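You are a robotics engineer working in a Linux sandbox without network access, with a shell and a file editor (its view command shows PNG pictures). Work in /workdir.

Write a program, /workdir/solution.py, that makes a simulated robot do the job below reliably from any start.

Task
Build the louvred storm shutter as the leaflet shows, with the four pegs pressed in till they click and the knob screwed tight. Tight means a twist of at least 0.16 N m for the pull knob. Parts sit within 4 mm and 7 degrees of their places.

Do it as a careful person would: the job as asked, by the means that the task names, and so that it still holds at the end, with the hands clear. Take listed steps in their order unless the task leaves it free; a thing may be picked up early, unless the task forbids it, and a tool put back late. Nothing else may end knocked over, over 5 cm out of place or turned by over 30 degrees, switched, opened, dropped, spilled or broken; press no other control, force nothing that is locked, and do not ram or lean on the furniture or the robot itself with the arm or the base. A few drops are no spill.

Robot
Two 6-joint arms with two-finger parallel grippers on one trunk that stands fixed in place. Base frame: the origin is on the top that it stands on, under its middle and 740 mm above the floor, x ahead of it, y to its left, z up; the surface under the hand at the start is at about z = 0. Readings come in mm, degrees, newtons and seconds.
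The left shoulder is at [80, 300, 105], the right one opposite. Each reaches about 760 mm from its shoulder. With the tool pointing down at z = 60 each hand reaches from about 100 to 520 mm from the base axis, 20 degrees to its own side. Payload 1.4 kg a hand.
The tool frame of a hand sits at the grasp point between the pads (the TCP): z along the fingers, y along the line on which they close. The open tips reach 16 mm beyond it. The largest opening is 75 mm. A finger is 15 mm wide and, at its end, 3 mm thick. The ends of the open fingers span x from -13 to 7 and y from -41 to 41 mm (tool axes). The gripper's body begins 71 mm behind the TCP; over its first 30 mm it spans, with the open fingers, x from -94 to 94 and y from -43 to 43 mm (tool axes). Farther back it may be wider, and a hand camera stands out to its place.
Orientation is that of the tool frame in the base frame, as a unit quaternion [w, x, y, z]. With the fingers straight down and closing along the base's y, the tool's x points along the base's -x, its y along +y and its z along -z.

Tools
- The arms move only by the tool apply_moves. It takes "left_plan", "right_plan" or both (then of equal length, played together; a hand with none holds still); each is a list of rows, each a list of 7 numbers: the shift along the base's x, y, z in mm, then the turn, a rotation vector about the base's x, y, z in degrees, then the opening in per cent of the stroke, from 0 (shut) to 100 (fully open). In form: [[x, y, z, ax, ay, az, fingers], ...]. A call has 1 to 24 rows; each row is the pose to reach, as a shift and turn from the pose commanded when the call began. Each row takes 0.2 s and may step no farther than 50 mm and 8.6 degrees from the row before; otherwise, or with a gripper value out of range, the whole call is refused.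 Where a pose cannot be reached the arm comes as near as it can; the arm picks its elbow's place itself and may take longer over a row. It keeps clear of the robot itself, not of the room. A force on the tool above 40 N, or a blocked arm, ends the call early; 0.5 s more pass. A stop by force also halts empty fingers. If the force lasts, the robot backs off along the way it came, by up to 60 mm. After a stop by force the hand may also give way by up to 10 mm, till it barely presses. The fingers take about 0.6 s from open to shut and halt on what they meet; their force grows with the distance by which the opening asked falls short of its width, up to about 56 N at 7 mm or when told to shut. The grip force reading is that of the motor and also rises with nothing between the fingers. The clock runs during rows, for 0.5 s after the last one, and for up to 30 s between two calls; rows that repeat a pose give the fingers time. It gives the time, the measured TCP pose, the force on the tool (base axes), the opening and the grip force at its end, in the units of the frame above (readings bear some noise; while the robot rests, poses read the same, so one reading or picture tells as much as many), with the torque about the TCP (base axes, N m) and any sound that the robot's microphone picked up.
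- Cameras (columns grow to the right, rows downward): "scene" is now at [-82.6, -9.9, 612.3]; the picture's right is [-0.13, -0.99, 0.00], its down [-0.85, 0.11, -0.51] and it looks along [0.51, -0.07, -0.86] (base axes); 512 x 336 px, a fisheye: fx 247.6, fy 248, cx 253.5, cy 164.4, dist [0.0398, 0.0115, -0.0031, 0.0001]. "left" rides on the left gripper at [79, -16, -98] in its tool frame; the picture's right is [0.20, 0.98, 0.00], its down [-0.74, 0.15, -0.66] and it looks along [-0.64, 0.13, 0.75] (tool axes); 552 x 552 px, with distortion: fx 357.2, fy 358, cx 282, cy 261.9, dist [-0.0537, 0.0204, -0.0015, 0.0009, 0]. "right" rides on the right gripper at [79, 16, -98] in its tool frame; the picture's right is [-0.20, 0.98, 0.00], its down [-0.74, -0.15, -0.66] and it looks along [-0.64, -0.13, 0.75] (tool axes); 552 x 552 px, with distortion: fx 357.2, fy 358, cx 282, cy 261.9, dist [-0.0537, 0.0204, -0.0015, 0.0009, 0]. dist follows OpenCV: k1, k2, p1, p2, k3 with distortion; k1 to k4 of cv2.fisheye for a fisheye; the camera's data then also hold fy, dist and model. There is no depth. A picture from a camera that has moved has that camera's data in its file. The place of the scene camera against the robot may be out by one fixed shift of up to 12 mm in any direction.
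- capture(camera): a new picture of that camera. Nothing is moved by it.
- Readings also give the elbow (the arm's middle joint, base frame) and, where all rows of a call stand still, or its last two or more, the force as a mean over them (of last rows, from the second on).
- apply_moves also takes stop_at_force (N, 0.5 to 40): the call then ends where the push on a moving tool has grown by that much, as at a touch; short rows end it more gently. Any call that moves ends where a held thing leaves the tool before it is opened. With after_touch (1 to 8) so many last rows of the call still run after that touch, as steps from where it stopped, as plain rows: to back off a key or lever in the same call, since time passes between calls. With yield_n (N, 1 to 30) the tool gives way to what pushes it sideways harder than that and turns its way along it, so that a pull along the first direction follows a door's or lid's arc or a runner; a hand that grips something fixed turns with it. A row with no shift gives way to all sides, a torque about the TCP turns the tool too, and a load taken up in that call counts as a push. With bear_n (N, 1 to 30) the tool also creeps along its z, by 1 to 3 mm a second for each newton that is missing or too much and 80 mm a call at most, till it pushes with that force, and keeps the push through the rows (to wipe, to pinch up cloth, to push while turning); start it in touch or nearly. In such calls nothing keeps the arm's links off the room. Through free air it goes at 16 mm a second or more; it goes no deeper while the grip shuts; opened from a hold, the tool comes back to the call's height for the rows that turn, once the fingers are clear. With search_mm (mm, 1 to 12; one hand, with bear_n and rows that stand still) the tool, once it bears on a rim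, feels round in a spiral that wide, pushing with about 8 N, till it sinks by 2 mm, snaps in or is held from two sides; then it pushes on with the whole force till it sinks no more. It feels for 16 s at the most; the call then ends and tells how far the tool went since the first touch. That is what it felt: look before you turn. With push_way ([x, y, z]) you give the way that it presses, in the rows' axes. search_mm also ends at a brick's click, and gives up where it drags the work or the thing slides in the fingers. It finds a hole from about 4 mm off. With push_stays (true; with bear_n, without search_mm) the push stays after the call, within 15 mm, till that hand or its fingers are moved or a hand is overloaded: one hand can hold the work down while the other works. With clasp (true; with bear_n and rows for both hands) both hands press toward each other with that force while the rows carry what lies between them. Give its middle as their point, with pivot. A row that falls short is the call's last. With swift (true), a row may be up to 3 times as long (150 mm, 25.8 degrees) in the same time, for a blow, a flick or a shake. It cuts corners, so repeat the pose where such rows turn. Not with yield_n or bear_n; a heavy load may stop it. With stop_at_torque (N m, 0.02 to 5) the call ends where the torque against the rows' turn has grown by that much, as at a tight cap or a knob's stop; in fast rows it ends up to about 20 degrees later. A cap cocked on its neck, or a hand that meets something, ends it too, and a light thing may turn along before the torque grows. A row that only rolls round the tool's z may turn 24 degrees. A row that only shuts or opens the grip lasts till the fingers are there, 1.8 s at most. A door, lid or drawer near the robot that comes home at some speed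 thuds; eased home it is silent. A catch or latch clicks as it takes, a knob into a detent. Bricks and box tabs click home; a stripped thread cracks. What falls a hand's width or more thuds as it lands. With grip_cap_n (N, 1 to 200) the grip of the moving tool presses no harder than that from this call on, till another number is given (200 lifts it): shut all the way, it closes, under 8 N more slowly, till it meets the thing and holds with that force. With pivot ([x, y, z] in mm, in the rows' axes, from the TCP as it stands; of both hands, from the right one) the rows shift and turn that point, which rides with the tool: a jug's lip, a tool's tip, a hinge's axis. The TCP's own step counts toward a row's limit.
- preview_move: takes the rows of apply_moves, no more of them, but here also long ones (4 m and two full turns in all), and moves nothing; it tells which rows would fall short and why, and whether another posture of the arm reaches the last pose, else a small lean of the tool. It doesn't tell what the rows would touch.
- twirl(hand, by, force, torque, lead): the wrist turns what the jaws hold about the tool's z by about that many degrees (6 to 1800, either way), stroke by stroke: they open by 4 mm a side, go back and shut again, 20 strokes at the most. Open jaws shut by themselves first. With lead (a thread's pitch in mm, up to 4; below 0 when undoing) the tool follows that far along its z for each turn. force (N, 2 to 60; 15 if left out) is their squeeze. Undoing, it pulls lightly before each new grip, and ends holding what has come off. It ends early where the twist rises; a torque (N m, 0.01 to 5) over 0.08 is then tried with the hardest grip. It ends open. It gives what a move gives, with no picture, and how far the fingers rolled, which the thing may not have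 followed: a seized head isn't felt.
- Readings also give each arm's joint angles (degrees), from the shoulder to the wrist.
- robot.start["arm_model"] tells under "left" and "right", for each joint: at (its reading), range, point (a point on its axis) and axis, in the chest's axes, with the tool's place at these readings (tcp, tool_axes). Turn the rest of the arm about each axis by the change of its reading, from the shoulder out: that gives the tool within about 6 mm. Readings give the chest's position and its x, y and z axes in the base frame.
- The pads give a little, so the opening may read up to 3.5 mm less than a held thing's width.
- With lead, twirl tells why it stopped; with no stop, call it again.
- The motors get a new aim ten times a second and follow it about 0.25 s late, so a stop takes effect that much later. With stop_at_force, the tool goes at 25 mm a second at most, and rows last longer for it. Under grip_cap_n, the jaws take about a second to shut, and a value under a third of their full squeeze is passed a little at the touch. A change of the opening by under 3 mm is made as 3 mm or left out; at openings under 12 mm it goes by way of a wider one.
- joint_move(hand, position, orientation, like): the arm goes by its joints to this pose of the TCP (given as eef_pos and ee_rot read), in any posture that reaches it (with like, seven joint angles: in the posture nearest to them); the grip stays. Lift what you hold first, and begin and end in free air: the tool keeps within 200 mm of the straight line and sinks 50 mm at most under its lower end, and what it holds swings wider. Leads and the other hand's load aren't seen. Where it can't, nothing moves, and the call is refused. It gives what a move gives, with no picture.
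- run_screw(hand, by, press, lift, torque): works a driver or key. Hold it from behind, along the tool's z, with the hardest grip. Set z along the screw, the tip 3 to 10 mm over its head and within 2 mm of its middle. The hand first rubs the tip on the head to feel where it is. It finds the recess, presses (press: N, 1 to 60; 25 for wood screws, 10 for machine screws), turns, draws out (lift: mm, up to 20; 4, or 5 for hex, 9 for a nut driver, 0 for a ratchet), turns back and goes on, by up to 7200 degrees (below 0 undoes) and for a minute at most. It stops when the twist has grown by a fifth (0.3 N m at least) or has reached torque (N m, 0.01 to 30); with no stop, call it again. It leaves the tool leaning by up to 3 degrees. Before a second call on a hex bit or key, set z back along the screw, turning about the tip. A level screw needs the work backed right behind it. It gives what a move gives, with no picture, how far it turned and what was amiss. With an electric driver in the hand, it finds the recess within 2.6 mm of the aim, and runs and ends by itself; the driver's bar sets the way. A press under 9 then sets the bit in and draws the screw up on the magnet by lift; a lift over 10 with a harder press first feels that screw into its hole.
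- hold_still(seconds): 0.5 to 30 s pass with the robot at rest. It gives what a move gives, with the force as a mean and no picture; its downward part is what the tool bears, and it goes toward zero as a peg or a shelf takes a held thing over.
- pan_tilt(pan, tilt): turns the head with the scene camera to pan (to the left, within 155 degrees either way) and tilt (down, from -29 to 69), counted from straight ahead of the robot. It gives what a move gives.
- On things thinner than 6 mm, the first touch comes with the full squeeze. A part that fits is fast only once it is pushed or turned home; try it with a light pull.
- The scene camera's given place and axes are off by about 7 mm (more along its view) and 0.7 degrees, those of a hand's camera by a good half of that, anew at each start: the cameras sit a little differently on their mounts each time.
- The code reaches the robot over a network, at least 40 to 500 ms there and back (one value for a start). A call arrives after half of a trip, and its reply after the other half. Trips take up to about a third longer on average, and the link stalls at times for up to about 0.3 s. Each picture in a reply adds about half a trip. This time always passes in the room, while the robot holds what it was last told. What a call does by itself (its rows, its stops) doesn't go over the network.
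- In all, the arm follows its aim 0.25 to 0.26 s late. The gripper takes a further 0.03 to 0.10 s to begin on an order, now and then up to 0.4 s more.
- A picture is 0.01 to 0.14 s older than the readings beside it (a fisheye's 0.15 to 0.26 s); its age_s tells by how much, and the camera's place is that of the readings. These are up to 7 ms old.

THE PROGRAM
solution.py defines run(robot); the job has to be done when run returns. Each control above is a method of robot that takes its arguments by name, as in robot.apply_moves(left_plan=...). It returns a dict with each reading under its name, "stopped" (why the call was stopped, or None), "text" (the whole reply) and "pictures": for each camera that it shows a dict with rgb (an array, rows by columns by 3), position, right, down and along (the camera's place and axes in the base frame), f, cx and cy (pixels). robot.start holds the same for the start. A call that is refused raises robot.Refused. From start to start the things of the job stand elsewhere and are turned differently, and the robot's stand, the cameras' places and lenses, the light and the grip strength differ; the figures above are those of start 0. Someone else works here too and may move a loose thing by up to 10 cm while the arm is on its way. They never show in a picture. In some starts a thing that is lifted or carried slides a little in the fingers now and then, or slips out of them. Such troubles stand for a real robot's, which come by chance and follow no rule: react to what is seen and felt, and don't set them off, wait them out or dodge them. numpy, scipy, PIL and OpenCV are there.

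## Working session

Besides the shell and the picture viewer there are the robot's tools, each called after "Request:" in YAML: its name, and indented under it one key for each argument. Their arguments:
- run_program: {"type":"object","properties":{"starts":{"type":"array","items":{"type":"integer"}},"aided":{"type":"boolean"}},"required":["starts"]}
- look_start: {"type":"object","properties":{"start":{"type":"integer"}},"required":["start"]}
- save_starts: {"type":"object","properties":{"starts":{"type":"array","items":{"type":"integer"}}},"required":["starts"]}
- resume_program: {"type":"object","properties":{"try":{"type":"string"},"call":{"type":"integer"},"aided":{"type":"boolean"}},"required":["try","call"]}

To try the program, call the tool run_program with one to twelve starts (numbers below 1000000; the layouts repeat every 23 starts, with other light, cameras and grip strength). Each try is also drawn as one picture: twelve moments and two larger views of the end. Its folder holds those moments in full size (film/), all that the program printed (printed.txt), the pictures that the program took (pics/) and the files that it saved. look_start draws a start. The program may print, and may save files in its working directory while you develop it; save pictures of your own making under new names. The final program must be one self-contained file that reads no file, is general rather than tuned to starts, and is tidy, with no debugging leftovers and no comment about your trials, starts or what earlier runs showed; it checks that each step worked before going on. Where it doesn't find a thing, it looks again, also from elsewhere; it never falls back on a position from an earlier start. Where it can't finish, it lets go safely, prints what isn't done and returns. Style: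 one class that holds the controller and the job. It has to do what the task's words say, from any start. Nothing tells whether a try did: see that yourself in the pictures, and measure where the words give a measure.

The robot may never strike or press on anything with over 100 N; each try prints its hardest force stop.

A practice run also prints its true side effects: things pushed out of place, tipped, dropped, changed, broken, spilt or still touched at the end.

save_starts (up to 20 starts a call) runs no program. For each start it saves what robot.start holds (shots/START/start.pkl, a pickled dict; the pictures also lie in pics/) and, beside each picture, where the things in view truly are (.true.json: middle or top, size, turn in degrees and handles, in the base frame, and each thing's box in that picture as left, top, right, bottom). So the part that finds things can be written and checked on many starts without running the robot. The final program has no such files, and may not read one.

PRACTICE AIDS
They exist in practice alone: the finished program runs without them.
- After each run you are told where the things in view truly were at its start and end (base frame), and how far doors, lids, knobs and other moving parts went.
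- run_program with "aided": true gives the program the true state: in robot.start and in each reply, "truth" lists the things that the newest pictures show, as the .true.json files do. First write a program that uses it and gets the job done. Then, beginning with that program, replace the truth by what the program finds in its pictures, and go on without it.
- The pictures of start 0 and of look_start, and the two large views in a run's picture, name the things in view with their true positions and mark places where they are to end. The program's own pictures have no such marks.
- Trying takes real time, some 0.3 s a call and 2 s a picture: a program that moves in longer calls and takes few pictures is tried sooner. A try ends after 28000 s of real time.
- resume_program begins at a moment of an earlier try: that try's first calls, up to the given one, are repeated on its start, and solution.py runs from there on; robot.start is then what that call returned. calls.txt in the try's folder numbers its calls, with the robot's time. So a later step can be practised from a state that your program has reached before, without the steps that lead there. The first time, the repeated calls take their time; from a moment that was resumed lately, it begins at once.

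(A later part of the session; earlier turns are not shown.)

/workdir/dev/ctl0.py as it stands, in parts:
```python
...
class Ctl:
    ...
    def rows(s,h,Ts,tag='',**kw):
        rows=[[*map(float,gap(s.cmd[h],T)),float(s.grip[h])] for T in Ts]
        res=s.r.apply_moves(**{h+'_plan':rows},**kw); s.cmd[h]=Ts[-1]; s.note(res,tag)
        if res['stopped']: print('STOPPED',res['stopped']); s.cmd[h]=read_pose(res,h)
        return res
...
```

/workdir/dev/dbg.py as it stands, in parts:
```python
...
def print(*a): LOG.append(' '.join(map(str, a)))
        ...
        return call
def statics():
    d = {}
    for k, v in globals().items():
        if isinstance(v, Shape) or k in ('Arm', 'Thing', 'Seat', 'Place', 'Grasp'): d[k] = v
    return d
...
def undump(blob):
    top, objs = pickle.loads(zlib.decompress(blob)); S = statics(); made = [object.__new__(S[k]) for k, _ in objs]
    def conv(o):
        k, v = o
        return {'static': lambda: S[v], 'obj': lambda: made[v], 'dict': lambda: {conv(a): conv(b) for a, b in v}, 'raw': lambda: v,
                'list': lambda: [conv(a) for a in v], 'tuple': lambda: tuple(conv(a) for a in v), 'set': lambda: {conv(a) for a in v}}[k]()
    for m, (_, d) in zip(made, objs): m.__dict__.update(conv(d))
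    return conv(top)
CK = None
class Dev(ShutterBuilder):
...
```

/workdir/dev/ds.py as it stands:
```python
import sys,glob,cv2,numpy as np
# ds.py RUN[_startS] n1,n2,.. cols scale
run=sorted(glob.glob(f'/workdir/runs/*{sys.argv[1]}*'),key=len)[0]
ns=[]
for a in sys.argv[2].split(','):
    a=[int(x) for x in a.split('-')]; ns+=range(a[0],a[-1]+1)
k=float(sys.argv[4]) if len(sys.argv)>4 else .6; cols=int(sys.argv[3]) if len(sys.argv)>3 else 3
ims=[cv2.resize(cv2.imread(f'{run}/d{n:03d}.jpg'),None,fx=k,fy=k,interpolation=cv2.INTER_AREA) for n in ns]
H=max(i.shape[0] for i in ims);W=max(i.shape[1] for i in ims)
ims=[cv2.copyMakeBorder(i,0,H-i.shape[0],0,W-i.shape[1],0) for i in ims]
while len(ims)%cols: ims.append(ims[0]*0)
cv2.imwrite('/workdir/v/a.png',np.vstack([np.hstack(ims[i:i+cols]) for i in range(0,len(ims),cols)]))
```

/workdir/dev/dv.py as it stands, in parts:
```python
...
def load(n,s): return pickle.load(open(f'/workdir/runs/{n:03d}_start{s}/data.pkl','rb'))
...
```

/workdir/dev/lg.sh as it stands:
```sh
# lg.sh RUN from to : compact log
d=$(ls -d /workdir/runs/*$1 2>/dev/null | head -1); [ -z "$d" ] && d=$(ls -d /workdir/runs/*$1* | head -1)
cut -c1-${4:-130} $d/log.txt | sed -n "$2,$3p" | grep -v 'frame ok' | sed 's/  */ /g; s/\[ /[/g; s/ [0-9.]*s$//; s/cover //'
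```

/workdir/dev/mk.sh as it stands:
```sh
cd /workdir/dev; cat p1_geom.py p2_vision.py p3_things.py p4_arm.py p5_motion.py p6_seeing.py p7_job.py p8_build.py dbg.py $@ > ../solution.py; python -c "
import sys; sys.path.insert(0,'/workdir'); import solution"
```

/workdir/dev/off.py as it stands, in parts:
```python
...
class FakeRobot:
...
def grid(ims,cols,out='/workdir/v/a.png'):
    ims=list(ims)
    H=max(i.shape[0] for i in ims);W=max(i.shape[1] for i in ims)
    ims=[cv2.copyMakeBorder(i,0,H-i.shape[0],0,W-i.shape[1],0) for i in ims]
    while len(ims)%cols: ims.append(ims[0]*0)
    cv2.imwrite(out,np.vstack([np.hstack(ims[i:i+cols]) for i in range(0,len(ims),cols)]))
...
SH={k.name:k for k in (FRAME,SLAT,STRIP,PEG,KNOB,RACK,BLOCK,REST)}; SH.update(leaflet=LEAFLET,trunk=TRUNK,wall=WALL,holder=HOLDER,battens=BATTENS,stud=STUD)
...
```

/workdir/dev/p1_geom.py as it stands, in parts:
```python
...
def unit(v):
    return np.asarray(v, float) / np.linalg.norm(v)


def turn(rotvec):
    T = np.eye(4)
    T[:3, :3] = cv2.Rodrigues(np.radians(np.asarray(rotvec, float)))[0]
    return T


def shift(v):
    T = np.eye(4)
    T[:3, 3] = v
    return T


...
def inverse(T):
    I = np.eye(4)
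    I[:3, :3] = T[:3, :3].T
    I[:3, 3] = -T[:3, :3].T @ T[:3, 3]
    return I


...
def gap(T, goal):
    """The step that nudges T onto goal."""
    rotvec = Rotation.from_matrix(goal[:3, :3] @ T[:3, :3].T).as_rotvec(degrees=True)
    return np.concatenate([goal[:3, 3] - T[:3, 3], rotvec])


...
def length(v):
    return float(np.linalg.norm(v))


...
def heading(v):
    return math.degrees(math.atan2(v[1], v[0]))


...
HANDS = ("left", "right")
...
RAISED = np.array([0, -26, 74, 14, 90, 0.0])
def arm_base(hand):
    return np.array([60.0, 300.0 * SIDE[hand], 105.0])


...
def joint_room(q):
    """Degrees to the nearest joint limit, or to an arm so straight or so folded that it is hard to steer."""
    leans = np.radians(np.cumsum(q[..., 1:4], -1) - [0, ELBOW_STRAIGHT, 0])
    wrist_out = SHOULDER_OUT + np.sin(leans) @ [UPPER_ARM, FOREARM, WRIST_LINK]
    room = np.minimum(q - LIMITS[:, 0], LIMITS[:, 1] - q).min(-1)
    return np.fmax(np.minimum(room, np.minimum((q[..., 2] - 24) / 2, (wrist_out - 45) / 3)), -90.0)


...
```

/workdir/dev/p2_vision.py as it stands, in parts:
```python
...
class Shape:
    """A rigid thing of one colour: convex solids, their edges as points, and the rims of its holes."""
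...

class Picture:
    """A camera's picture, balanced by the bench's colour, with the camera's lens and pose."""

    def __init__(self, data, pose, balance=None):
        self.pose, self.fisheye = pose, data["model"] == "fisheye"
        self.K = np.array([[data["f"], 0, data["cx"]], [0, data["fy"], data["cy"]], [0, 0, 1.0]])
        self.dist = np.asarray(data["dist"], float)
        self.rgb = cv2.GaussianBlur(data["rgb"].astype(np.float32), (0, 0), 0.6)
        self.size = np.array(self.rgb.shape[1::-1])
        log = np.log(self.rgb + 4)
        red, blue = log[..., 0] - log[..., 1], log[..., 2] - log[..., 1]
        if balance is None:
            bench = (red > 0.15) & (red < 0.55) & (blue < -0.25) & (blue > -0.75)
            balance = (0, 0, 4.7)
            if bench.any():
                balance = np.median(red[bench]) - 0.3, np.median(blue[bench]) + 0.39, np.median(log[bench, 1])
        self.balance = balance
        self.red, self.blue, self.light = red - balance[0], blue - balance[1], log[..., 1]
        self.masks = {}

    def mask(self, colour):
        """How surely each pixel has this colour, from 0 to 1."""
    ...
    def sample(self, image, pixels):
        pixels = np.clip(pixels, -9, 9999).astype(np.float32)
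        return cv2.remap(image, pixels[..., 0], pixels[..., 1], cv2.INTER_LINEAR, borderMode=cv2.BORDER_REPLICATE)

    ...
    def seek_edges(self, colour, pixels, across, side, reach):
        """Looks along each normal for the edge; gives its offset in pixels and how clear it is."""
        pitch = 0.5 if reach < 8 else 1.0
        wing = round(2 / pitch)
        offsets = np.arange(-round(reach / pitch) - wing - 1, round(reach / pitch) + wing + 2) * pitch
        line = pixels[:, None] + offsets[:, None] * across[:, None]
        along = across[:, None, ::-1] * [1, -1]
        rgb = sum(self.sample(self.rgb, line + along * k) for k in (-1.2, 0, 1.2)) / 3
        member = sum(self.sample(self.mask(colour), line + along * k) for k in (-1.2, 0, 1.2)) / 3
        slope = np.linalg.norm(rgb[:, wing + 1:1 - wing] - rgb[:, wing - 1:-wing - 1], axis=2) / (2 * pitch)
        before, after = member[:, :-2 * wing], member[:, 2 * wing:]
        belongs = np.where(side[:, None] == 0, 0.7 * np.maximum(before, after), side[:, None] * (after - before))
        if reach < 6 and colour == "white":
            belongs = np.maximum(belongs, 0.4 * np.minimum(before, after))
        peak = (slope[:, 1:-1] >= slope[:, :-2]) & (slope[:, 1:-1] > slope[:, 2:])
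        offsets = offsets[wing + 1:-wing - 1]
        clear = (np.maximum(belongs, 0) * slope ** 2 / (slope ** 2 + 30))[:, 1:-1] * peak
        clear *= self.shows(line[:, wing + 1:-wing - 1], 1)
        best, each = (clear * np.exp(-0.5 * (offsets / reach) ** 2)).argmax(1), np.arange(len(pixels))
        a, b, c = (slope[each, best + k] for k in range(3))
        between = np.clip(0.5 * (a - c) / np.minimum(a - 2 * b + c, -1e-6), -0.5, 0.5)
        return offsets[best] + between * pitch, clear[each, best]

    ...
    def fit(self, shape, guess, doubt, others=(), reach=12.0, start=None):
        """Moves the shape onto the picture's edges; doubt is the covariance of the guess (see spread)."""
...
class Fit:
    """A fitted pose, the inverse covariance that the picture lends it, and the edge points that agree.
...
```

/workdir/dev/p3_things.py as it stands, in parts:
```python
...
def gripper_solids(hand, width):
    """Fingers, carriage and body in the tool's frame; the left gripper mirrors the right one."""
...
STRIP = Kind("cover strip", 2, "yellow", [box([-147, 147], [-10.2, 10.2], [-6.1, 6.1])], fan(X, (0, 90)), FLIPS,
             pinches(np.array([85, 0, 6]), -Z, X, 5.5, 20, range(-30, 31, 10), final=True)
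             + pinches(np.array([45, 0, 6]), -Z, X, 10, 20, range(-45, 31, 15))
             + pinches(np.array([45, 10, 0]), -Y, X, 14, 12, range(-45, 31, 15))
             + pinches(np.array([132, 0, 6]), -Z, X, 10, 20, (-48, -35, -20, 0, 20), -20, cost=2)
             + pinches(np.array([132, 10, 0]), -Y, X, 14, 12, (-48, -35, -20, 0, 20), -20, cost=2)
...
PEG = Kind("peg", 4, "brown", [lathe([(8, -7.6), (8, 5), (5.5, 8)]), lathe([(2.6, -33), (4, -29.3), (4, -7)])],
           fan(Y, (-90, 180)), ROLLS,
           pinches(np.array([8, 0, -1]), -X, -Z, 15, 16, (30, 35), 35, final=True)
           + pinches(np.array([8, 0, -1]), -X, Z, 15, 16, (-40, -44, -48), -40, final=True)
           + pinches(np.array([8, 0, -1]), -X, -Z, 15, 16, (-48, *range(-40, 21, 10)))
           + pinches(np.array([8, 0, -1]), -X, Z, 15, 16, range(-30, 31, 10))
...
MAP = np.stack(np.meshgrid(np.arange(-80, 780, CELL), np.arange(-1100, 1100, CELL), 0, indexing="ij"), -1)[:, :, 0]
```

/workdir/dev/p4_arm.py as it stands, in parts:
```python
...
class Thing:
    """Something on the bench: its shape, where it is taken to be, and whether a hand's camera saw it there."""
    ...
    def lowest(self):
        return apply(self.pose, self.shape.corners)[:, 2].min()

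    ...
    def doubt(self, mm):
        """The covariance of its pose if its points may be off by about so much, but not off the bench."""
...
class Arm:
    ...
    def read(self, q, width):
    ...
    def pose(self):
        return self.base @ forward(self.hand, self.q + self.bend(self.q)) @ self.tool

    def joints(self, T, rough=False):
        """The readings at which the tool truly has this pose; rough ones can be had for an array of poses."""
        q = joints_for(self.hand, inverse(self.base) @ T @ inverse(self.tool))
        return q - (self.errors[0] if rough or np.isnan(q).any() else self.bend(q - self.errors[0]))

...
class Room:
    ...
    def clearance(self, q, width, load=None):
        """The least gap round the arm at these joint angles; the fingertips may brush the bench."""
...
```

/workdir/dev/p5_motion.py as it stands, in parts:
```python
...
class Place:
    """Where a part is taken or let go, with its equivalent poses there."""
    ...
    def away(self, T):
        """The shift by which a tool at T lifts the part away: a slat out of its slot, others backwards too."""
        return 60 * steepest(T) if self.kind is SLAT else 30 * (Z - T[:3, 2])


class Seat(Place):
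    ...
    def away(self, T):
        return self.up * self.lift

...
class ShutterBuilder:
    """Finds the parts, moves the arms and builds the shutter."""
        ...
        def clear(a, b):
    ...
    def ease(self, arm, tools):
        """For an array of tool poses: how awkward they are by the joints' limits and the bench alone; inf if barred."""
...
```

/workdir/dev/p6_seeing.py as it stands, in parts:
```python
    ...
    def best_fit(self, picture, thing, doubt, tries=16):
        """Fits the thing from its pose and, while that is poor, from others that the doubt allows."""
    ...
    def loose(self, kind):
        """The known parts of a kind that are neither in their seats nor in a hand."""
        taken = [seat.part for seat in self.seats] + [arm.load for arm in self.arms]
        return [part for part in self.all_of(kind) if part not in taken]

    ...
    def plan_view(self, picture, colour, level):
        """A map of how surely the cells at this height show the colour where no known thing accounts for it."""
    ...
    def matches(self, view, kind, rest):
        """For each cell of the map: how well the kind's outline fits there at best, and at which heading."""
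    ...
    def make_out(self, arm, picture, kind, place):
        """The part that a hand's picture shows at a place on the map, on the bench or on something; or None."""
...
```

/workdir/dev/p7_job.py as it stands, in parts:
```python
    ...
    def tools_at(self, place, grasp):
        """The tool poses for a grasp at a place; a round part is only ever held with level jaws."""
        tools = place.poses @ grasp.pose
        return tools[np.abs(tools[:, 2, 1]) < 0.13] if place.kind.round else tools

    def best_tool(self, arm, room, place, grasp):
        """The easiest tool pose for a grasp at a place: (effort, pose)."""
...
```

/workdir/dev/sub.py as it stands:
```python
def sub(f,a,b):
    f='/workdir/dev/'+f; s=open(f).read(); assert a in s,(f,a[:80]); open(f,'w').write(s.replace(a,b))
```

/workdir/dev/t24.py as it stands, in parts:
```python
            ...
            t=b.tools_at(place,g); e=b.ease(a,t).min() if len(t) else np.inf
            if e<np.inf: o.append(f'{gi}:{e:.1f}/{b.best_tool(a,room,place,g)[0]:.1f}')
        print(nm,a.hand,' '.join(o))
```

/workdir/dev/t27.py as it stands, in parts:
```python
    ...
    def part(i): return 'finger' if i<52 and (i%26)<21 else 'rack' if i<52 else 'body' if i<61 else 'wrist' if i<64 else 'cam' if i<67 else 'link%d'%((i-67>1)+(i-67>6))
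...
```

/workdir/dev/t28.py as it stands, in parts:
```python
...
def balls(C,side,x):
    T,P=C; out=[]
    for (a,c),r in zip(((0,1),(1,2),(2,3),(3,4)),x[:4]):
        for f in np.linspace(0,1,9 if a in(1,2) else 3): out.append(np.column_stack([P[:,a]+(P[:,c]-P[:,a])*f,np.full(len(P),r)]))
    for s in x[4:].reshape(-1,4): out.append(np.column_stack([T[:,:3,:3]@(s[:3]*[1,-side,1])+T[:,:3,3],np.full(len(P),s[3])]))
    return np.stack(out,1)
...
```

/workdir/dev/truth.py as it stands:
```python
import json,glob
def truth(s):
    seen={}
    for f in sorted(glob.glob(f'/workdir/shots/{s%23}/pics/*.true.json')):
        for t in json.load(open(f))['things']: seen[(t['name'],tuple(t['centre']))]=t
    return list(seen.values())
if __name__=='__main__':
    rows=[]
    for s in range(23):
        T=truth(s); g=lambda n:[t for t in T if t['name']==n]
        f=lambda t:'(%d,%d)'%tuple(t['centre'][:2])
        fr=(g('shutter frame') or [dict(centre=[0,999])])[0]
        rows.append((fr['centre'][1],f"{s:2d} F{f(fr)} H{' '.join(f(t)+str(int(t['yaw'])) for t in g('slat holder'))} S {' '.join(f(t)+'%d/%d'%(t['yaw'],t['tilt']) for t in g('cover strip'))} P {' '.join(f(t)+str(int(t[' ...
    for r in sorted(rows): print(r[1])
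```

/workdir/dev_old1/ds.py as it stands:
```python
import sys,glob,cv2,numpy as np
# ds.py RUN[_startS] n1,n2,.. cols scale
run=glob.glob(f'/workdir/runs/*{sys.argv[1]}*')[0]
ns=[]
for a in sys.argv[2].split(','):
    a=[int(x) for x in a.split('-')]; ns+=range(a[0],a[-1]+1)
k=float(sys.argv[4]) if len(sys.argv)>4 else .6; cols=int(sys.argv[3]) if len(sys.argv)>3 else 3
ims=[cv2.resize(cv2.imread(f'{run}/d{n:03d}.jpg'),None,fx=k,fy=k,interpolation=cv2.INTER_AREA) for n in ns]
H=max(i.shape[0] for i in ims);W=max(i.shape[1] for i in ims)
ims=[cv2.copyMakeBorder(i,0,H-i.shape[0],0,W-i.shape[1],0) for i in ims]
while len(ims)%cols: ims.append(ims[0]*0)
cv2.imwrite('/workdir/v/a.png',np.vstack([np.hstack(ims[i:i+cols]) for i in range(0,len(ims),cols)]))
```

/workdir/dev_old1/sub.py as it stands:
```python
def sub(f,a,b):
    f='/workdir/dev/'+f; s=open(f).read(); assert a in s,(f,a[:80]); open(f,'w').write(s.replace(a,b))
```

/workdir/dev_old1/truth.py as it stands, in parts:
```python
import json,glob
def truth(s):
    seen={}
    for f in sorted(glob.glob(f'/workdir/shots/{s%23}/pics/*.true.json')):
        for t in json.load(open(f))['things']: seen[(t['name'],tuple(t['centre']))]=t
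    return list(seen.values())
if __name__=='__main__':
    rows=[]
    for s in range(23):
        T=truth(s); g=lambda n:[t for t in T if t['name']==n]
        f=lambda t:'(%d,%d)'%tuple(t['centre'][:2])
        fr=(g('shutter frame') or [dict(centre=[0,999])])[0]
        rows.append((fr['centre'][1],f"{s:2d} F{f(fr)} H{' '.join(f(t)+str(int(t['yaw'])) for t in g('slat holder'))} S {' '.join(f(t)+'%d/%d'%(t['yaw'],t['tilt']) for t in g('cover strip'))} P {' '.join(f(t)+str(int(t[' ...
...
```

View /workdir/v/a.png

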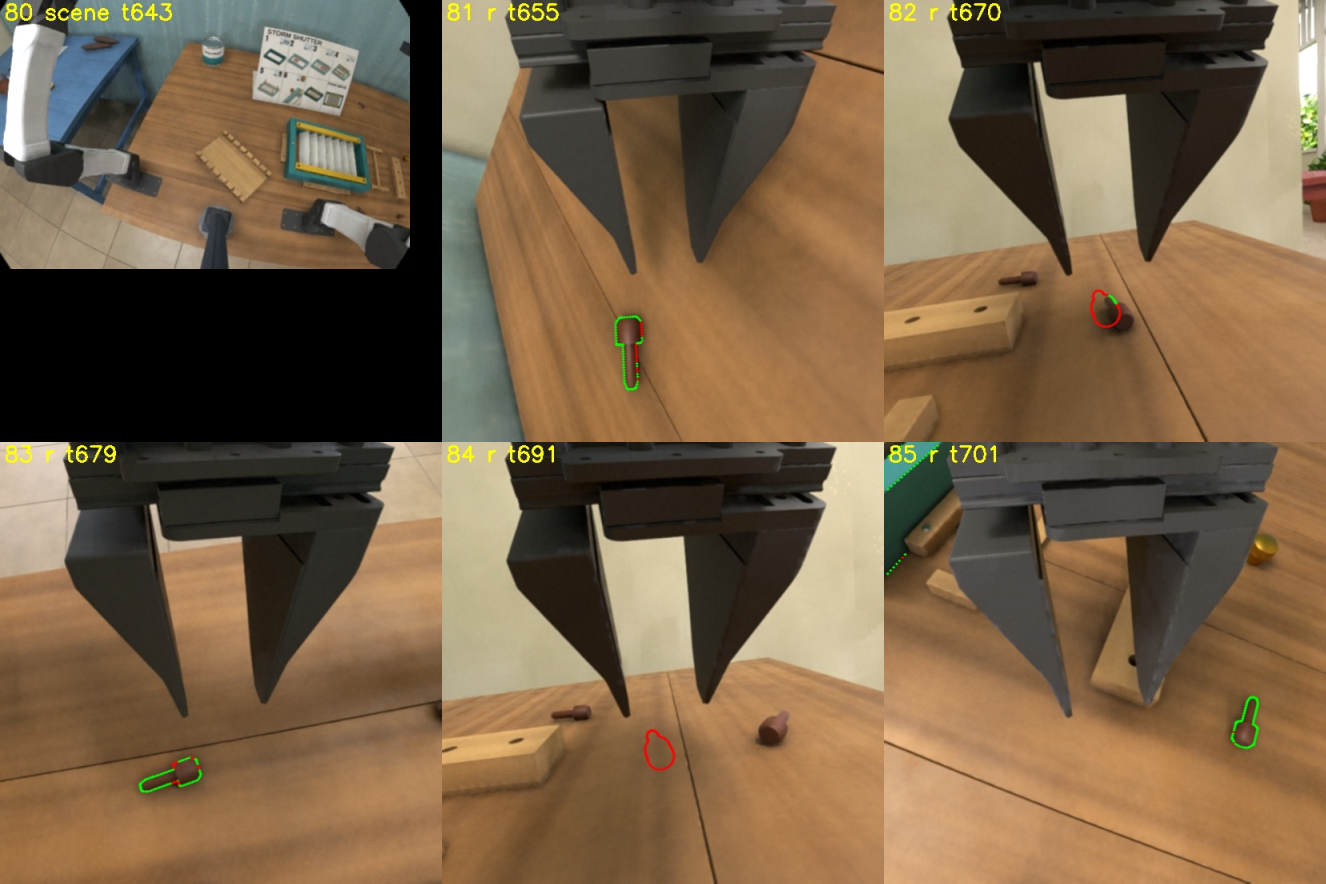

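```bash
cd /workdir/dev; cat >> off.py <<'E'
import zlib
_src=open('/workdir/dev/dbg.py').read(); exec(_src[_src.index('def statics'):_src.index('CK = None')])
def ckload(run,name,index=0):
    d=sorted(glob.glob(f'/workdir/runs/*{run}*'),key=len)[0]
    f=sorted(glob.glob(f'{d}/ck_*_{name}.bin'),key=lambda f:int(f.split('ck_')[1].split('_')[0]))[index]
    b=ShutterBuilder(FakeRobot(RAISED)); b.__dict__.update(undump(open(f,'rb').read())); return b
def why(b,part,seat):
    kind=part.shape
    print('part',part.pose[:3,3],'x',part.pose[:3,0],'z',part.pose[:3,2],'sure',part.sure,'r',[round(length((part.pose[:3,3]-arm_base(h))[:2])) for h in HANDS])
    print('  near',[(getattr(t.shape,'name','?'),t.pose[:3,3].round().tolist(),round(heading(t.pose[:3,0]))) for t in b.things if t is not part and length(t.pose[:2,3]-part.pose[:2,3])<230])
    for nm,place in (('pick',Place(kind,part.pose)),('seat',seat)):
        for a in b.arms:
            room=b.room(a,[part],alone=True); o=[]
            for gi,g in enumerate(kind.grasps):
                if place is seat and not g.final: continue
                t=b.tools_at(place,g); e=b.ease(a,t).min() if len(t) else np.inf
                if e<np.inf: o.append(f'{gi}:{e:.1f}/{b.best_tool(a,room,place,g)[0]:.1f}')
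            print('  ',nm,a.hand,' '.join(o))
E
cat > t26.py <<'E'
from off import *
b=ckload(sys.argv[1],sys.argv[2],int(sys.argv[3]) if len(sys.argv)>3 else 0)
seat=next(s for s in b.seats if not s.done)
for a in b.arms: print(a.hand,a.errors[0],a.errors[3], a.load)
for p in b.loose(seat.kind): why(b,p,seat)
E
python t26.py 031_start1 peg2; python t26.py 031_start6 peg1; python t26.py 031_start11 coverstrip2; python truth.py | cut -c1-200 | grep -E '^ ?(1|6|11) '
```

```text
left [ 0.5  -0.07  0.45  0.79  0.95 -2.02] [16.81  2.99  0.43  0.2  -0.53 -0.22] None
right [-0.32  0.6   0.48 -0.51  0.97 -2.17] [ 5.65  8.1  -0.97  0.11 -1.46 -0.1 ] None
part [ 666.37 -626.27    7.77] x [-0.02 -0.03  1.  ] z [-0.6  -0.8  -0.04] sure True r [1107, 689]
  near []
   pick left 
   pick right 
   seat left 
   seat right 0:0.4/1.0 1:0.4/0.6 2:0.9/1.5 3:0.9/1.5 4:0.9/1.5
left [-0.09  0.05  0.09  0.45  0.15  2.62] [-1.23 12.   -1.48  0.39 -0.88  0.05] None
right [-0.16  0.46 -0.5  -0.63 -2.29 -0.82] [-6.8   8.77 -3.31 -0.16 -0.92 -0.32] None
part [ 134.   -612.      8.05] x [0. 0. 1.] z [-0.39 -0.92  0.  ] sure False r [915, 321]
  near [('peg block', [292.0, -634.0, 3.0], 0), ('rest', [339.0, -524.0, -2.0], 0), ('peg', [104.0, -426.0, 8.0], 66)]
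   pick left 
   pick right 5:0.5/0.9 6:0.5/0.6 7:0.4/0.5 8:0.4/0.6 9:0.4/0.7 10:0.5/1.0 11:0.8/2.1 12:1.6/inf 20:0.4/0.7 21:0.4/0.7 22:0.4/0.7 23:0.4/0.7 24:0.4/0.7 25:0.4/0.8 26:0.4/0.8 27:0.4/0.7 28:0.4/0.7 29:2.5/2.6 30:1.9/2.1 31:2.3/2.4 32:2.8/2.9 33:2.0/2.1 34:2.3/2.6 35:2.9/3.0 36:2.0/2.1 37:2.3/2.5 38:0.6/inf
   seat left 0:0.4/0.6 1:0.4/0.6 2:1.5/3.3 3:1.6/2.9 4:1.8/inf
   seat right 0:0.4/0.8 1:0.4/0.6 2:0.8/1.3 3:0.8/1.3 4:0.9/1.3
part [ 500.   -346.      8.05] x [ 0. -0.  1.] z [-0.  1.  0.] sure False r [782, 442]
  near [('?', [589.0, -272.0, 0.0], -86), ('frame', [312.0, -249.0, -0.0], 0), ('?', [312.0, -249.0, -0.0], 0), ('?', [312.0, -249.0, -0.0], 0), ('slat', [312.0, -215.0, 24.0], 0), ('slat', [312.0, -249.0, 24.0], 0), ('slat', [312.0, -283.0, 24.0], 0), ('slat', [312.0, -317.0, 25.0], 0), ('slat', [312.0, -351.0, 24.0], 0), ('cover strip', [399.0, -248.0, 48.0], 91)]
   pick left 
   pick right 0:1.0/2.1 1:1.0/2.3 2:1.2/3.3 3:1.2/inf 4:1.3/inf 7:2.3/inf 8:1.5/inf 9:1.2/inf 10:1.1/2.6 11:1.0/2.2 12:1.0/2.0 13:1.1/2.5 14:1.0/2.4 15:1.0/2.6 16:1.1/3.5 17:1.2/inf 18:1.6/inf 19:3.2/inf 29:0.3/0.7 30:0.3/0.6 31:0.3/0.7 32:0.4/0.7 33:0.3/0.7 34:0.3/0.8 35:0.4/0.7 36:0.3/0.7 37:0.3/0.7
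   seat left 0:0.4/0.6 1:0.4/0.6 2:1.5/3.3 3:1.6/2.9 4:1.8/inf
   seat right 0:0.4/0.8 1:0.4/0.6 2:0.8/1.3 3:0.8/1.3 4:0.9/1.3
part [-50.    58.     8.05] x [0. 0. 1.] z [-0.86 -0.51  0.  ] sure False r [266, 375]
  near [('?', [0.0, 0.0, 0.0], 0)]
   pick left 0:1.7/inf 1:3.7/inf 5:0.7/inf 6:0.6/inf 7:0.5/inf 8:0.4/inf 9:0.4/inf 10:0.5/inf 11:0.6/inf 12:0.9/inf 20:0.4/inf 21:0.4/inf 22:0.4/inf 23:0.5/inf 24:0.4/inf 25:0.4/inf 26:0.5/inf 27:0.4/inf 28:0.4/inf 29:1.7/inf 30:1.3/inf 31:1.5/inf 32:1.9/inf 33:1.4/inf 34:1.6/inf 35:1.9/inf 36:1.4/inf 37:1.6/inf 38:0.8/inf
   pick right 0:0.7/inf 1:0.7/inf 2:0.8/inf 3:0.9/inf 4:1.0/inf 8:2.0/inf 9:1.4/inf 10:1.1/inf 11:1.0/inf 12:0.8/inf 13:0.7/inf 14:0.7/inf 15:0.7/inf 16:0.7/inf 17:0.8/inf 18:0.9/inf 19:1.2/inf 29:0.3/inf 30:0.3/inf 31:0.3/inf 32:0.3/inf 33:0.3/inf 34:0.3/inf 35:0.3/inf 36:0.3/inf 37:0.3/inf
   seat left 0:0.4/0.6 1:0.4/0.6 2:1.5/3.3 3:1.6/2.9 4:1.8/inf
   seat right 0:0.4/0.8 1:0.4/0.6 2:0.8/1.3 3:0.8/1.3 4:0.9/1.3
part [ 103.54 -426.3     7.99] x [0.03 0.07 1.  ] z [ 1.   -0.05 -0.03] sure True r [728, 134]
  near [('peg', [134.0, -612.0, 8.0], 67), ('slat', [312.0, -351.0, 24.0], 0), ('cover strip', [224.0, -249.0, 48.0], -90)]
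   pick left 
   pick right 0:0.6/inf 1:0.7/inf 6:1.3/inf 7:0.9/2.3 8:0.8/1.5 9:0.7/1.2 10:0.6/1.1 11:0.6/1.6 12:0.6/inf 15:2.4/4.9 16:1.1/4.5 17:1.0/3.8 18:0.9/1.9 19:0.8/1.6 29:0.5/2.0 30:0.5/1.7 31:0.5/1.5 32:0.5/2.2 33:0.5/1.7 34:0.5/1.5 35:0.5/2.1 36:0.5/1.7 37:0.5/1.5
   seat left 0:0.4/0.6 1:0.4/0.6 2:1.5/3.3 3:1.6/2.9 4:1.8/inf
   seat right 0:0.4/0.8 1:0.4/0.6 2:0.8/1.3 3:0.8/1.3 4:0.9/1.3
left [ 0.37  0.19  0.87  1.78 -0.07 -1.84] [ 7.82  6.69  1.89  0.17 -0.49 -0.27] None
right [-0.29  0.03  0.02  0.3  -0.09  0.87] [-6.3   3.89 -3.3  -0.01 -0.74 -0.01] None
part [ 544.04 -690.65    4.45] x [0.93 0.37 0.03] z [-0.04  0.02  1.  ] sure True r [1103, 622]
  near [('peg', [410.0, -784.0, 8.0], 96)]
   pick left 
   pick right 33:1.4/inf 35:1.1/inf 36:1.5/inf
   seat left 0:0.8/1.6
   seat right 3:1.6/inf 4:1.3/inf 5:1.2/inf 6:1.1/inf
 1 F(313,-360) H S (320,-596)-1/0 (320,-650)-1/0 P (126,-512)44 (126,-740)-171 (673,-615)-38 (217,-848)-97 K (407,-836)
11 F(263,-310) H S (168,-630)176/5 (552,-689)-159/0 P (265,-767)89 (50,-449)-56 (74,-495)-159 (432,-788)-12 K (50,-763)
 6 F(313,-260) H(442,101)-90 S (224,-760)-22/0 (134,-517)-171/3 P (143,-607)151 (91,-436)-93 (500,-369)-94 K (642,-637)
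```

```bash
cd /workdir/dev; sh lg.sh 031_start6 255 270; cat > t27.py <<'E'
from off import *
b=ckload('031_start11','coverstrip2'); part=b.loose(STRIP)[0]; a=b.arms[1]; room=b.room(a,[part],alone=True); place=Place(STRIP,part.pose)
print(part.lowest())
for gi in (33,35,36):
    g=STRIP.grasps[gi]; tools=b.tools_at(place,g); T=tools[b.ease(a,tools).argmin()]
    for aw in (0*Z,place.away(T),-55*T[:3,2]):
        q=a.joints(shift(aw)@T,rough=True); balls=a.balls(q,g.opening); h=balls[:,2]-balls[:,3]
        print(gi,q.round(),joint_room(q).round(1),room.clearance(q,g.opening).round(1),h.argmin(),h.min().round(1))
E
python t27.py
```

```text
 now [1.12 -1.03 2.18 -0.5 -0.44 0.25] [45.07 42.49]
 #95 r strip ok n151 0.89/1.0 x1 d [1.2 -0.8 -0.1 0. -0.1 0.2]
 seated [-0.77 -1.19 -0.06 -0.08 -0. 0.21]
 survey [('?', [589.0, -272.0]), ('frame', [312.0, -249.0]), ('peg', [134.0, -612.0]), ('peg', [500.0, -346.0]), ('peg', [-50.0, 
peg 1 t757 call359
 look_at [134. -612. 8.] peg
 #97 r frame NO n0 0.00/0.0 x1 d [0. 0. 0. 0. 0. 0.]
 forget peg [134. -612. 8.]
 look_at [500. -346. 8.] peg
 forget peg [500. -346. 8.]
 #98 r peg ok n70 0.78/0.8 x9 d [0.2 -0.7 0.1 -0.8 0.1 -4.2]
 #98 r peg ok n13 0.65/0.7 x12 d [1.9 0.3 -2.1 -0.1 -0.4 0.8]
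SETBACK no hand can bring a peg to its seat
peg 1 t781 call364
-6.055373402878542
33 [-46.  58.  49.  43.  63. -67.] 12.7 -12.8 0 -5.2
33 [-48.  53.  46.  52.  62. -69.] 10.8 56.0 0 47.7
33 [-49.  49.  55.  47.  62. -70.] 15.5 45.2 0 36.8
35 [-55.  51.  62.  42.  59. -77.] 18.8 -22.3 0 -7.6
35 [-57.  47.  57.  52.  58. -79.] 16.3 32.5 0 45.3
35 [-59.  45.  63.  49.  58. -80.] 19.5 14.1 0 34.4
36 [-49.  57.  48.  53.  81. -72.] 12.1 -22.9 0 -7.7
36 [-49.  54.  40.  64.  81. -73.] 8.0 39.7 0 49.6
36 [-50.  50.  49.  59.  80. -73.] 12.7 27.8 0 42.4
```

```bash
cd /workdir/dev; python ds.py 031_start6 96-98 3 0.8
```

```text
(no output)
```

View /workdir/v/a.png

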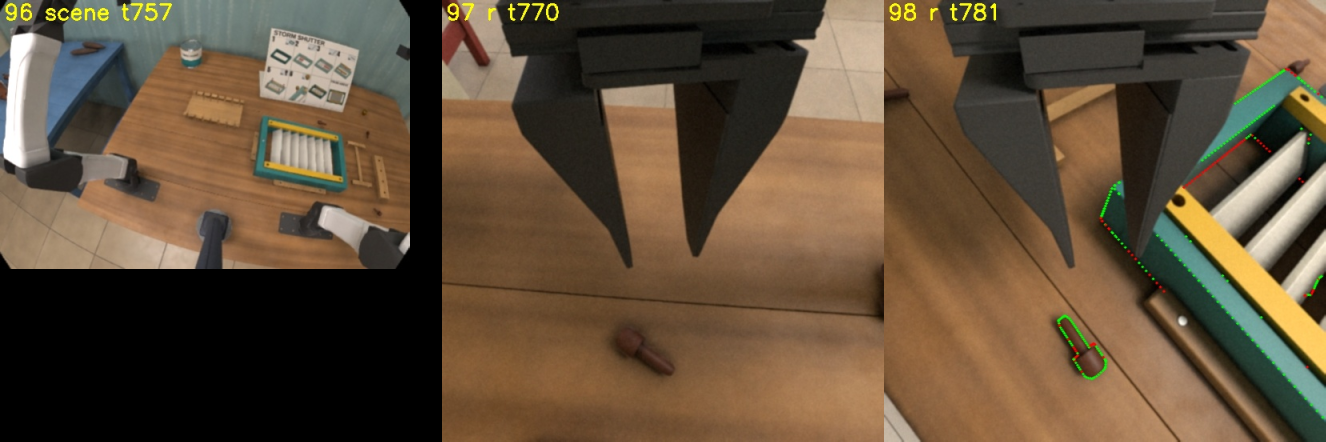

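```bash
cd /workdir/dev; cat >> off.py <<'E'
def stored(run,n):
    d=sorted(glob.glob(f'/workdir/runs/*{run}*'),key=len)[0]
    if d not in _ST: _ST[d]=pickle.load(open(d+'/store.pkl','rb'))
    e=next(e for e in _ST[d] if e['n']==n); return e,Picture(e['data'],e['pose'],e['balance'])
_ST={}
E
cat > t28.py <<'E'
from off import *
b=ckload('031_start6','peg1'); e,p=stored('031_start6',97); a=b.arms[1]; a.read(e['q'],e['width'])
b.things=[t for t in b.things if t.shape is not PEG]
m=p.mask('brown'); print(p.balance)
v=b.plan_view(p,'brown',8); s,h=b.matches(v,PEG,PEG.rests[0]); c=np.unravel_index(s.argmax(),s.shape); print(s.max(),MAP[c],h[c])
for (x,y) in ((318,125),(285,103),(300,113),(350,150),(200,100),(300,300)): print(p.rgb[y,x],p.red[y,x].round(2),p.blue[y,x].round(2),p.light[y,x].round(2),m[y,x].round(2))
grid([np.clip(p.rgb[::-1,::-1,::-1]*1.2,0,255).astype(np.uint8),cv2.cvtColor((m[::-1,::-1]*255).astype(np.uint8),cv2.COLOR_GRAY2BGR)],2)
E
python t28.py
```

```text
(np.float32(0.028520286), np.float32(-0.055549502), np.float32(4.492991))
0.81021965 [ 136. -608.    0.] 54.999622
[59.04 32.48 20.22] 0.52 -0.35 3.6 1.0
[73.73 48.96 41.61] 0.36 -0.09 3.97 1.0
[54.36 35.2  28.1 ] 0.37 -0.14 3.67 1.0
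[77.77 55.28 33.24] 0.29 -0.41 4.08 0.0
[106.1  77.   52.2] 0.28 -0.31 4.39 0.11
[138.31 102.73  67.81] 0.26 -0.34 4.67 0.0
```

View /workdir/v/a.png

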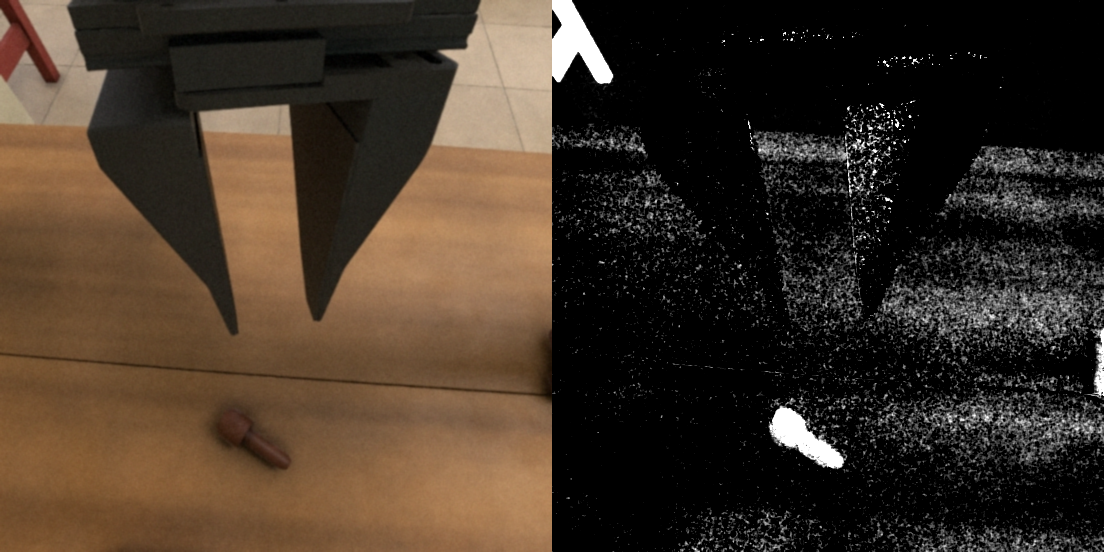

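```bash
cd /workdir/dev; cat >> t28.py <<'E'
real=p.fit; fits=[]
def spy(*a,**k): fits.append(real(*a,**k)); return fits[-1]
p.fit=spy
th=b.make_out(a,p,PEG,shift(8*Z+MAP[c])@turn(Z*h[c])); print(th,[(int(f.count),round(float(f.share),2)) for f in fits])
f=max(fits,key=Fit.worth); px,found,good,idx,ac=f.marks; k=7; x0,y0=255,72
im=cv2.resize(np.clip(p.rgb[y0:y0+85,x0:x0+95,::-1]*1.8,0,255).astype(np.uint8),None,fx=k,fy=k,interpolation=cv2.INTER_CUBIC)
for u,v_,g in zip(px,found,good):
    cv2.circle(im,tuple(((u-[x0,y0]+.5)*k).astype(int).tolist()),2,(0,255,0) if g else (0,0,255),-1); cv2.circle(im,tuple(((v_-[x0,y0]+.5)*k).astype(int).tolist()),2,(255,255,0),-1)
grid([im],1)
E
python t28.py | tail -1
```

```text
None [(32, 0.35), (34, 0.37), (32, 0.35), (34, 0.37), (29, 0.46), (26, 0.43), (30, 0.48), (28, 0.44), (23, 0.25), (25, 0.27), (31, 0.33), (23, 0.25), (27, 0.42), (25, 0.38), (27, 0.4), (26, 0.39), (19, 0.21), (21, 0.23), (20, 0.22), (19, 0.21), (26, 0.37), (25, 0.36), (14, 0.19), (29, 0.4)]
```

View /workdir/v/a.png

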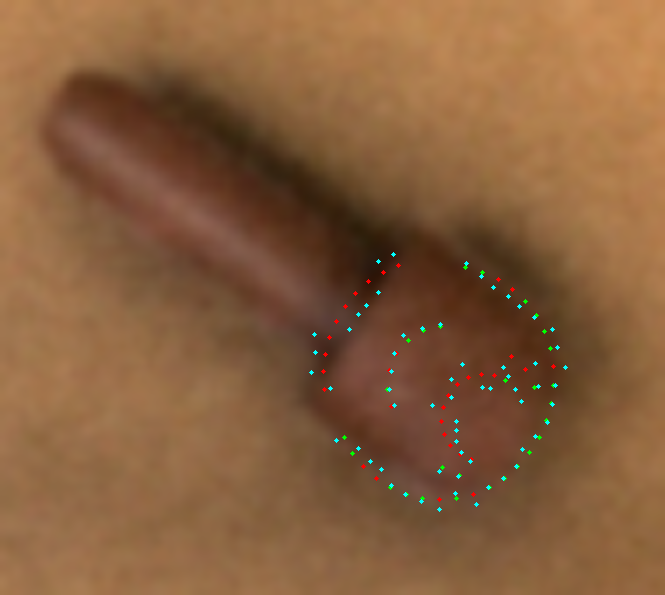

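```bash
cd /workdir/dev; cat t20.py; python - <<'E'
import pickle,glob,collections
c=collections.Counter()
for d in sorted(glob.glob('/workdir/runs/*/store.pkl')):
    try: S=pickle.load(open(d,'rb'))
    except Exception as e: continue
    n=collections.Counter((m['name'],m['ok']) for e in S if isinstance(e,dict) and 'meas' in e for m in e['meas'])
    if n[('peg',True)]+n[('knob',True)]: print(d.split('/')[3],{k:v for k,v in n.items() if k[0] in('peg','knob')}, len(S[0]['balance']))
E
```

```text
from off import *
# t20 run name : replays all measurements of that kind with the present masks
run=glob.glob(f'/workdir/runs/*{sys.argv[1]}*')[0]; store=pickle.load(open(run+'/store.pkl','rb')); ims=[]; bal={}
b=ShutterBuilder(FakeRobot(RAISED)); show=sys.argv[3].split(',')
for e in store:
    for m in e['meas']:
        if m['name']!=sys.argv[2]: continue
        p=Picture(e['data'],m['cam'],bal.get(e['hand'])); bal[e['hand']]=p.balance; t=Thing(SH[m['name']],m['guess'])
        b.screens=lambda p,t:[(Shape('dark',gripper_solids(e['hand'],round(e['width'])),2.),p.pose@inverse(inverse(e['tool'])@e['pose']))]
        f=b.best_fit(p,t,m['doubt']+np.diag([.3,.3,.3,.02,.02,.02]))
        print(e['n'],m['count'],round(m['share'],2),'->',f.count,round(f.share,2),gap(m['fit'],f.pose).round(1))
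        if str(e['n']) in show:
            im=np.clip(p.rgb[...,::-1]*1.5,0,255).astype(np.uint8).copy(); c=p.project(f.pose[None,:3,3])[0].astype(int); c=np.clip(c,50,500)
            im=cv2.resize(im[c[1]-50:c[1]+50,c[0]-50:c[0]+50],None,fx=3,fy=3,interpolation=cv2.INTER_CUBIC)
            mk=cv2.resize((p.mask(t.shape.colour)*255).astype(np.uint8)[c[1]-50:c[1]+50,c[0]-50:c[0]+50],None,fx=3,fy=3)
            for x,g in zip(f.marks[0],f.marks[2]): cv2.circle(im,tuple(np.round((np.clip(x,-999,999)-c+50.5)*3*8).astype(int).tolist()),10,(0,255,0) if g else (0,0,255),-1,cv2.LINE_AA,3)
            ims.append(np.vstack([im[::-1,::-1],np.dstack([mk]*3)[::-1,::-1]]))
grid(ims,5)
021_start16 {('peg', True): 1} 2
022_start16 {('peg', True): 10} 2
024_start16 {('peg', True): 36} 2
025_start16 {('peg', True): 36, ('peg', False): 1} 2
026_start16 {('peg', True): 30, ('peg', False): 2, ('knob', True): 15} 3
027_start16 {('knob', True): 30} 3
028_start16 {('knob', True): 3} 3
031_start0 {('peg', True): 58, ('knob', True): 1, ('peg', False): 4} 3
031_start1 {('peg', True): 20, ('peg', False): 3} 3
031_start11 {('peg', True): 1} 3
031_start6 {('peg', True): 3} 3
```

```bash
cd /workdir/dev; python - <<'E'
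from sub import sub
sub('p2_vision.py','''        rgb = sum(self.sample(self.rgb, line + along * k) for k in (-1.2, 0, 1.2)) / 3
''','''        rgb = sum(self.sample(self.rgb, line + along * k) for k in (-1.2, 0, 1.2)) / 3
        if colour in HUED:
            shade = (rgb @ self.wood)[..., None] * self.wood
            rgb = HUED[colour][0] * (rgb - shade) + HUED[colour][1] * shade
''')
sub('p2_vision.py','''        self.balance = balance
''','''        self.balance, self.wood = balance, unit(np.exp([0.3 + balance[0], 0, balance[1] - 0.39]))
''')
sub('p2_vision.py','class Picture:','HUED = {}\n\n\nclass Picture:')
E
cat > t29.py <<'E'
from off import *
# benchmark: replay fits of one kind under edge variants
name=sys.argv[1]; runs=sys.argv[2].split(','); variants=eval(sys.argv[3]); kind=SH[name]
b=ShutterBuilder(FakeRobot(RAISED)); rows=[]
for r in runs:
    d=sorted(glob.glob(f'/workdir/runs/*{r}*'),key=len)[0]
    for e in pickle.load(open(d+'/store.pkl','rb')):
        for m in e['meas']:
            if m['name']!=name: continue
            p=Picture(e['data'],m['cam'],e['balance']); G=[(Shape('dark',gripper_solids(e['hand'],round(e['width'])),2.),p.pose@inverse(inverse(e['tool'])@e['pose']))]
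            row=[]
            for v in variants:
                HUED.clear(); 
                if v: HUED[kind.colour]=v
                f=p.fit(kind,m['guess'],m['doubt']+np.diag([.3,.3,.3,.02,.02,.02]),G,7,m['fit'])
                row.append((f.share,f.count,length(gap(m['fit'],f.pose)[:3])))
            rows.append(row)
            if len(sys.argv)>4 and min(x[0] for x in row)<float(sys.argv[4]): print(r,e['n'],m['ok'],np.array(row)[:,0])
R=np.array(rows)
for k,v in enumerate(variants): print(v,'share pct',np.percentile(R[:,k,0],[5,10,25,50,75]),'moved',np.percentile(R[:,k,2],[50,90]))
E
python t29.py peg 031_start0,031_start1,031_start6,026 "[None,(3,1),(4,.6),(4,.3),(5,0)]" 0.55
```

```text
031_start0 132 True [0.64 0.64 0.6  0.44 0.39]
031_start0 141 True [0.67 0.67 0.51 0.62 0.59]
031_start0 142 True [0.73 0.73 0.51 0.65 0.65]
031_start0 144 True [0.69 0.57 0.49 0.51 0.63]
031_start0 145 True [0.39 0.71 0.56 0.65 0.65]
031_start0 146 True [0.79 0.79 0.47 0.59 0.59]
031_start0 149 True [0.79 0.79 0.66 0.57 0.53]
031_start0 151 False [0.1  0.06 0.08 0.05 0.05]
031_start0 152 True [0.52 0.53 0.49 0.45 0.41]
031_start0 172 False [0.01 0.01 0.01 0.01 0.  ]
031_start0 173 False [0.07 0.07 0.07 0.04 0.07]
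031_start0 175 False [0.3  0.3  0.31 0.31 0.34]
031_start1 65 False [0.33 0.33 0.3  0.33 0.33]
031_start1 82 False [0.12 0.12 0.11 0.14 0.14]
031_start1 84 False [0. 0. 0. 0. 0.]
031_start1 87 True [0.66 0.65 0.64 0.58 0.54]
031_start1 99 True [0.49 0.49 0.49 0.49 0.48]
031_start1 101 True [0.58 0.5  0.44 0.44 0.41]
031_start6 98 True [0.23 0.25 0.29 0.29 0.29]
026 56 True [0.51 0.51 0.46 0.44 0.54]
026 66 True [0.47 0.43 0.44 0.35 0.36]
026 71 False [0.03 0.1  0.11 0.09 0.12]
026 73 True [0.46 0.47 0.46 0.42 0.43]
026 74 False [0.38 0.35 0.33 0.29 0.38]
026 76 True [0.54 0.54 0.57 0.52 0.54]
026 77 True [0.56 0.56 0.54 0.46 0.58]
026 86 True [0.55 0.64 0.62 0.65 0.61]
026 87 True [0.58 0.64 0.64 0.53 0.29]
None share pct [0.23 0.47 0.65 0.79 0.86] moved [0.11 0.57]
(3, 1) share pct [0.24 0.49 0.67 0.79 0.86] moved [0.16 0.54]
(4, 0.6) share pct [0.28 0.46 0.62 0.78 0.87] moved [0.22 1.04]
(4, 0.3) share pct [0.28 0.43 0.61 0.77 0.85] moved [0.24 1.02]
(5, 0) share pct [0.28 0.39 0.6  0.75 0.85] moved [0.3 1.1]
```

```bash
cd /workdir/dev; cat > t28.py <<'E'
from off import *
b=ckload('031_start6','peg1'); e,p=stored('031_start6',97); a=b.arms[1]; a.read(e['q'],e['width'])
b.things=[t for t in b.things if t.shape is not PEG]
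v=b.plan_view(p,'brown',8); s,h=b.matches(v,PEG,PEG.rests[0]); c=np.unravel_index(s.argmax(),s.shape); ims=[]
for var in (None,(3,1),(4,.6),(4,.3)):
    HUED.clear()
    if var: HUED['brown']=var
    th=Thing(PEG,shift(MAP[c])@turn(Z*h[c])@PEG.rests[0]); f=b.best_fit(p,th,th.doubt(4),3); print(var,f.count,f.share,f.pose[:3,3],f.pose[:3,2])
    px,found,good,idx,ac=f.marks; k=4; x0,y0=255,72
    im=cv2.resize(np.clip(p.rgb[y0:y0+85,x0:x0+85,::-1]*1.8,0,255).astype(np.uint8),None,fx=k,fy=k,interpolation=cv2.INTER_CUBIC)
    for u,v_,g in zip(px,found,good):
        cv2.circle(im,tuple(((u-[x0,y0]+.5)*k).astype(int).tolist()),2,(0,255,0) if g else (0,0,255),-1); cv2.circle(im,tuple(((v_-[x0,y0]+.5)*k).astype(int).tolist()),1,(255,255,0),-1)
    ims.append(im)
grid(ims,4)
E
python t28.py
```

```text
None 35 0.3888888888888889 [ 136.89 -608.03    8.05] [-0.58 -0.82 -0.  ]
(3, 1) 42 0.46153846153846156 [ 136.83 -607.98    8.06] [-0.57 -0.82 -0.01]
(4, 0.6) 63 0.6923076923076923 [ 136.45 -607.8     8.07] [-0.51 -0.86 -0.01]
(4, 0.3) 62 0.6888888888888889 [ 136.42 -607.81    8.06] [-0.5  -0.86 -0.01]
```

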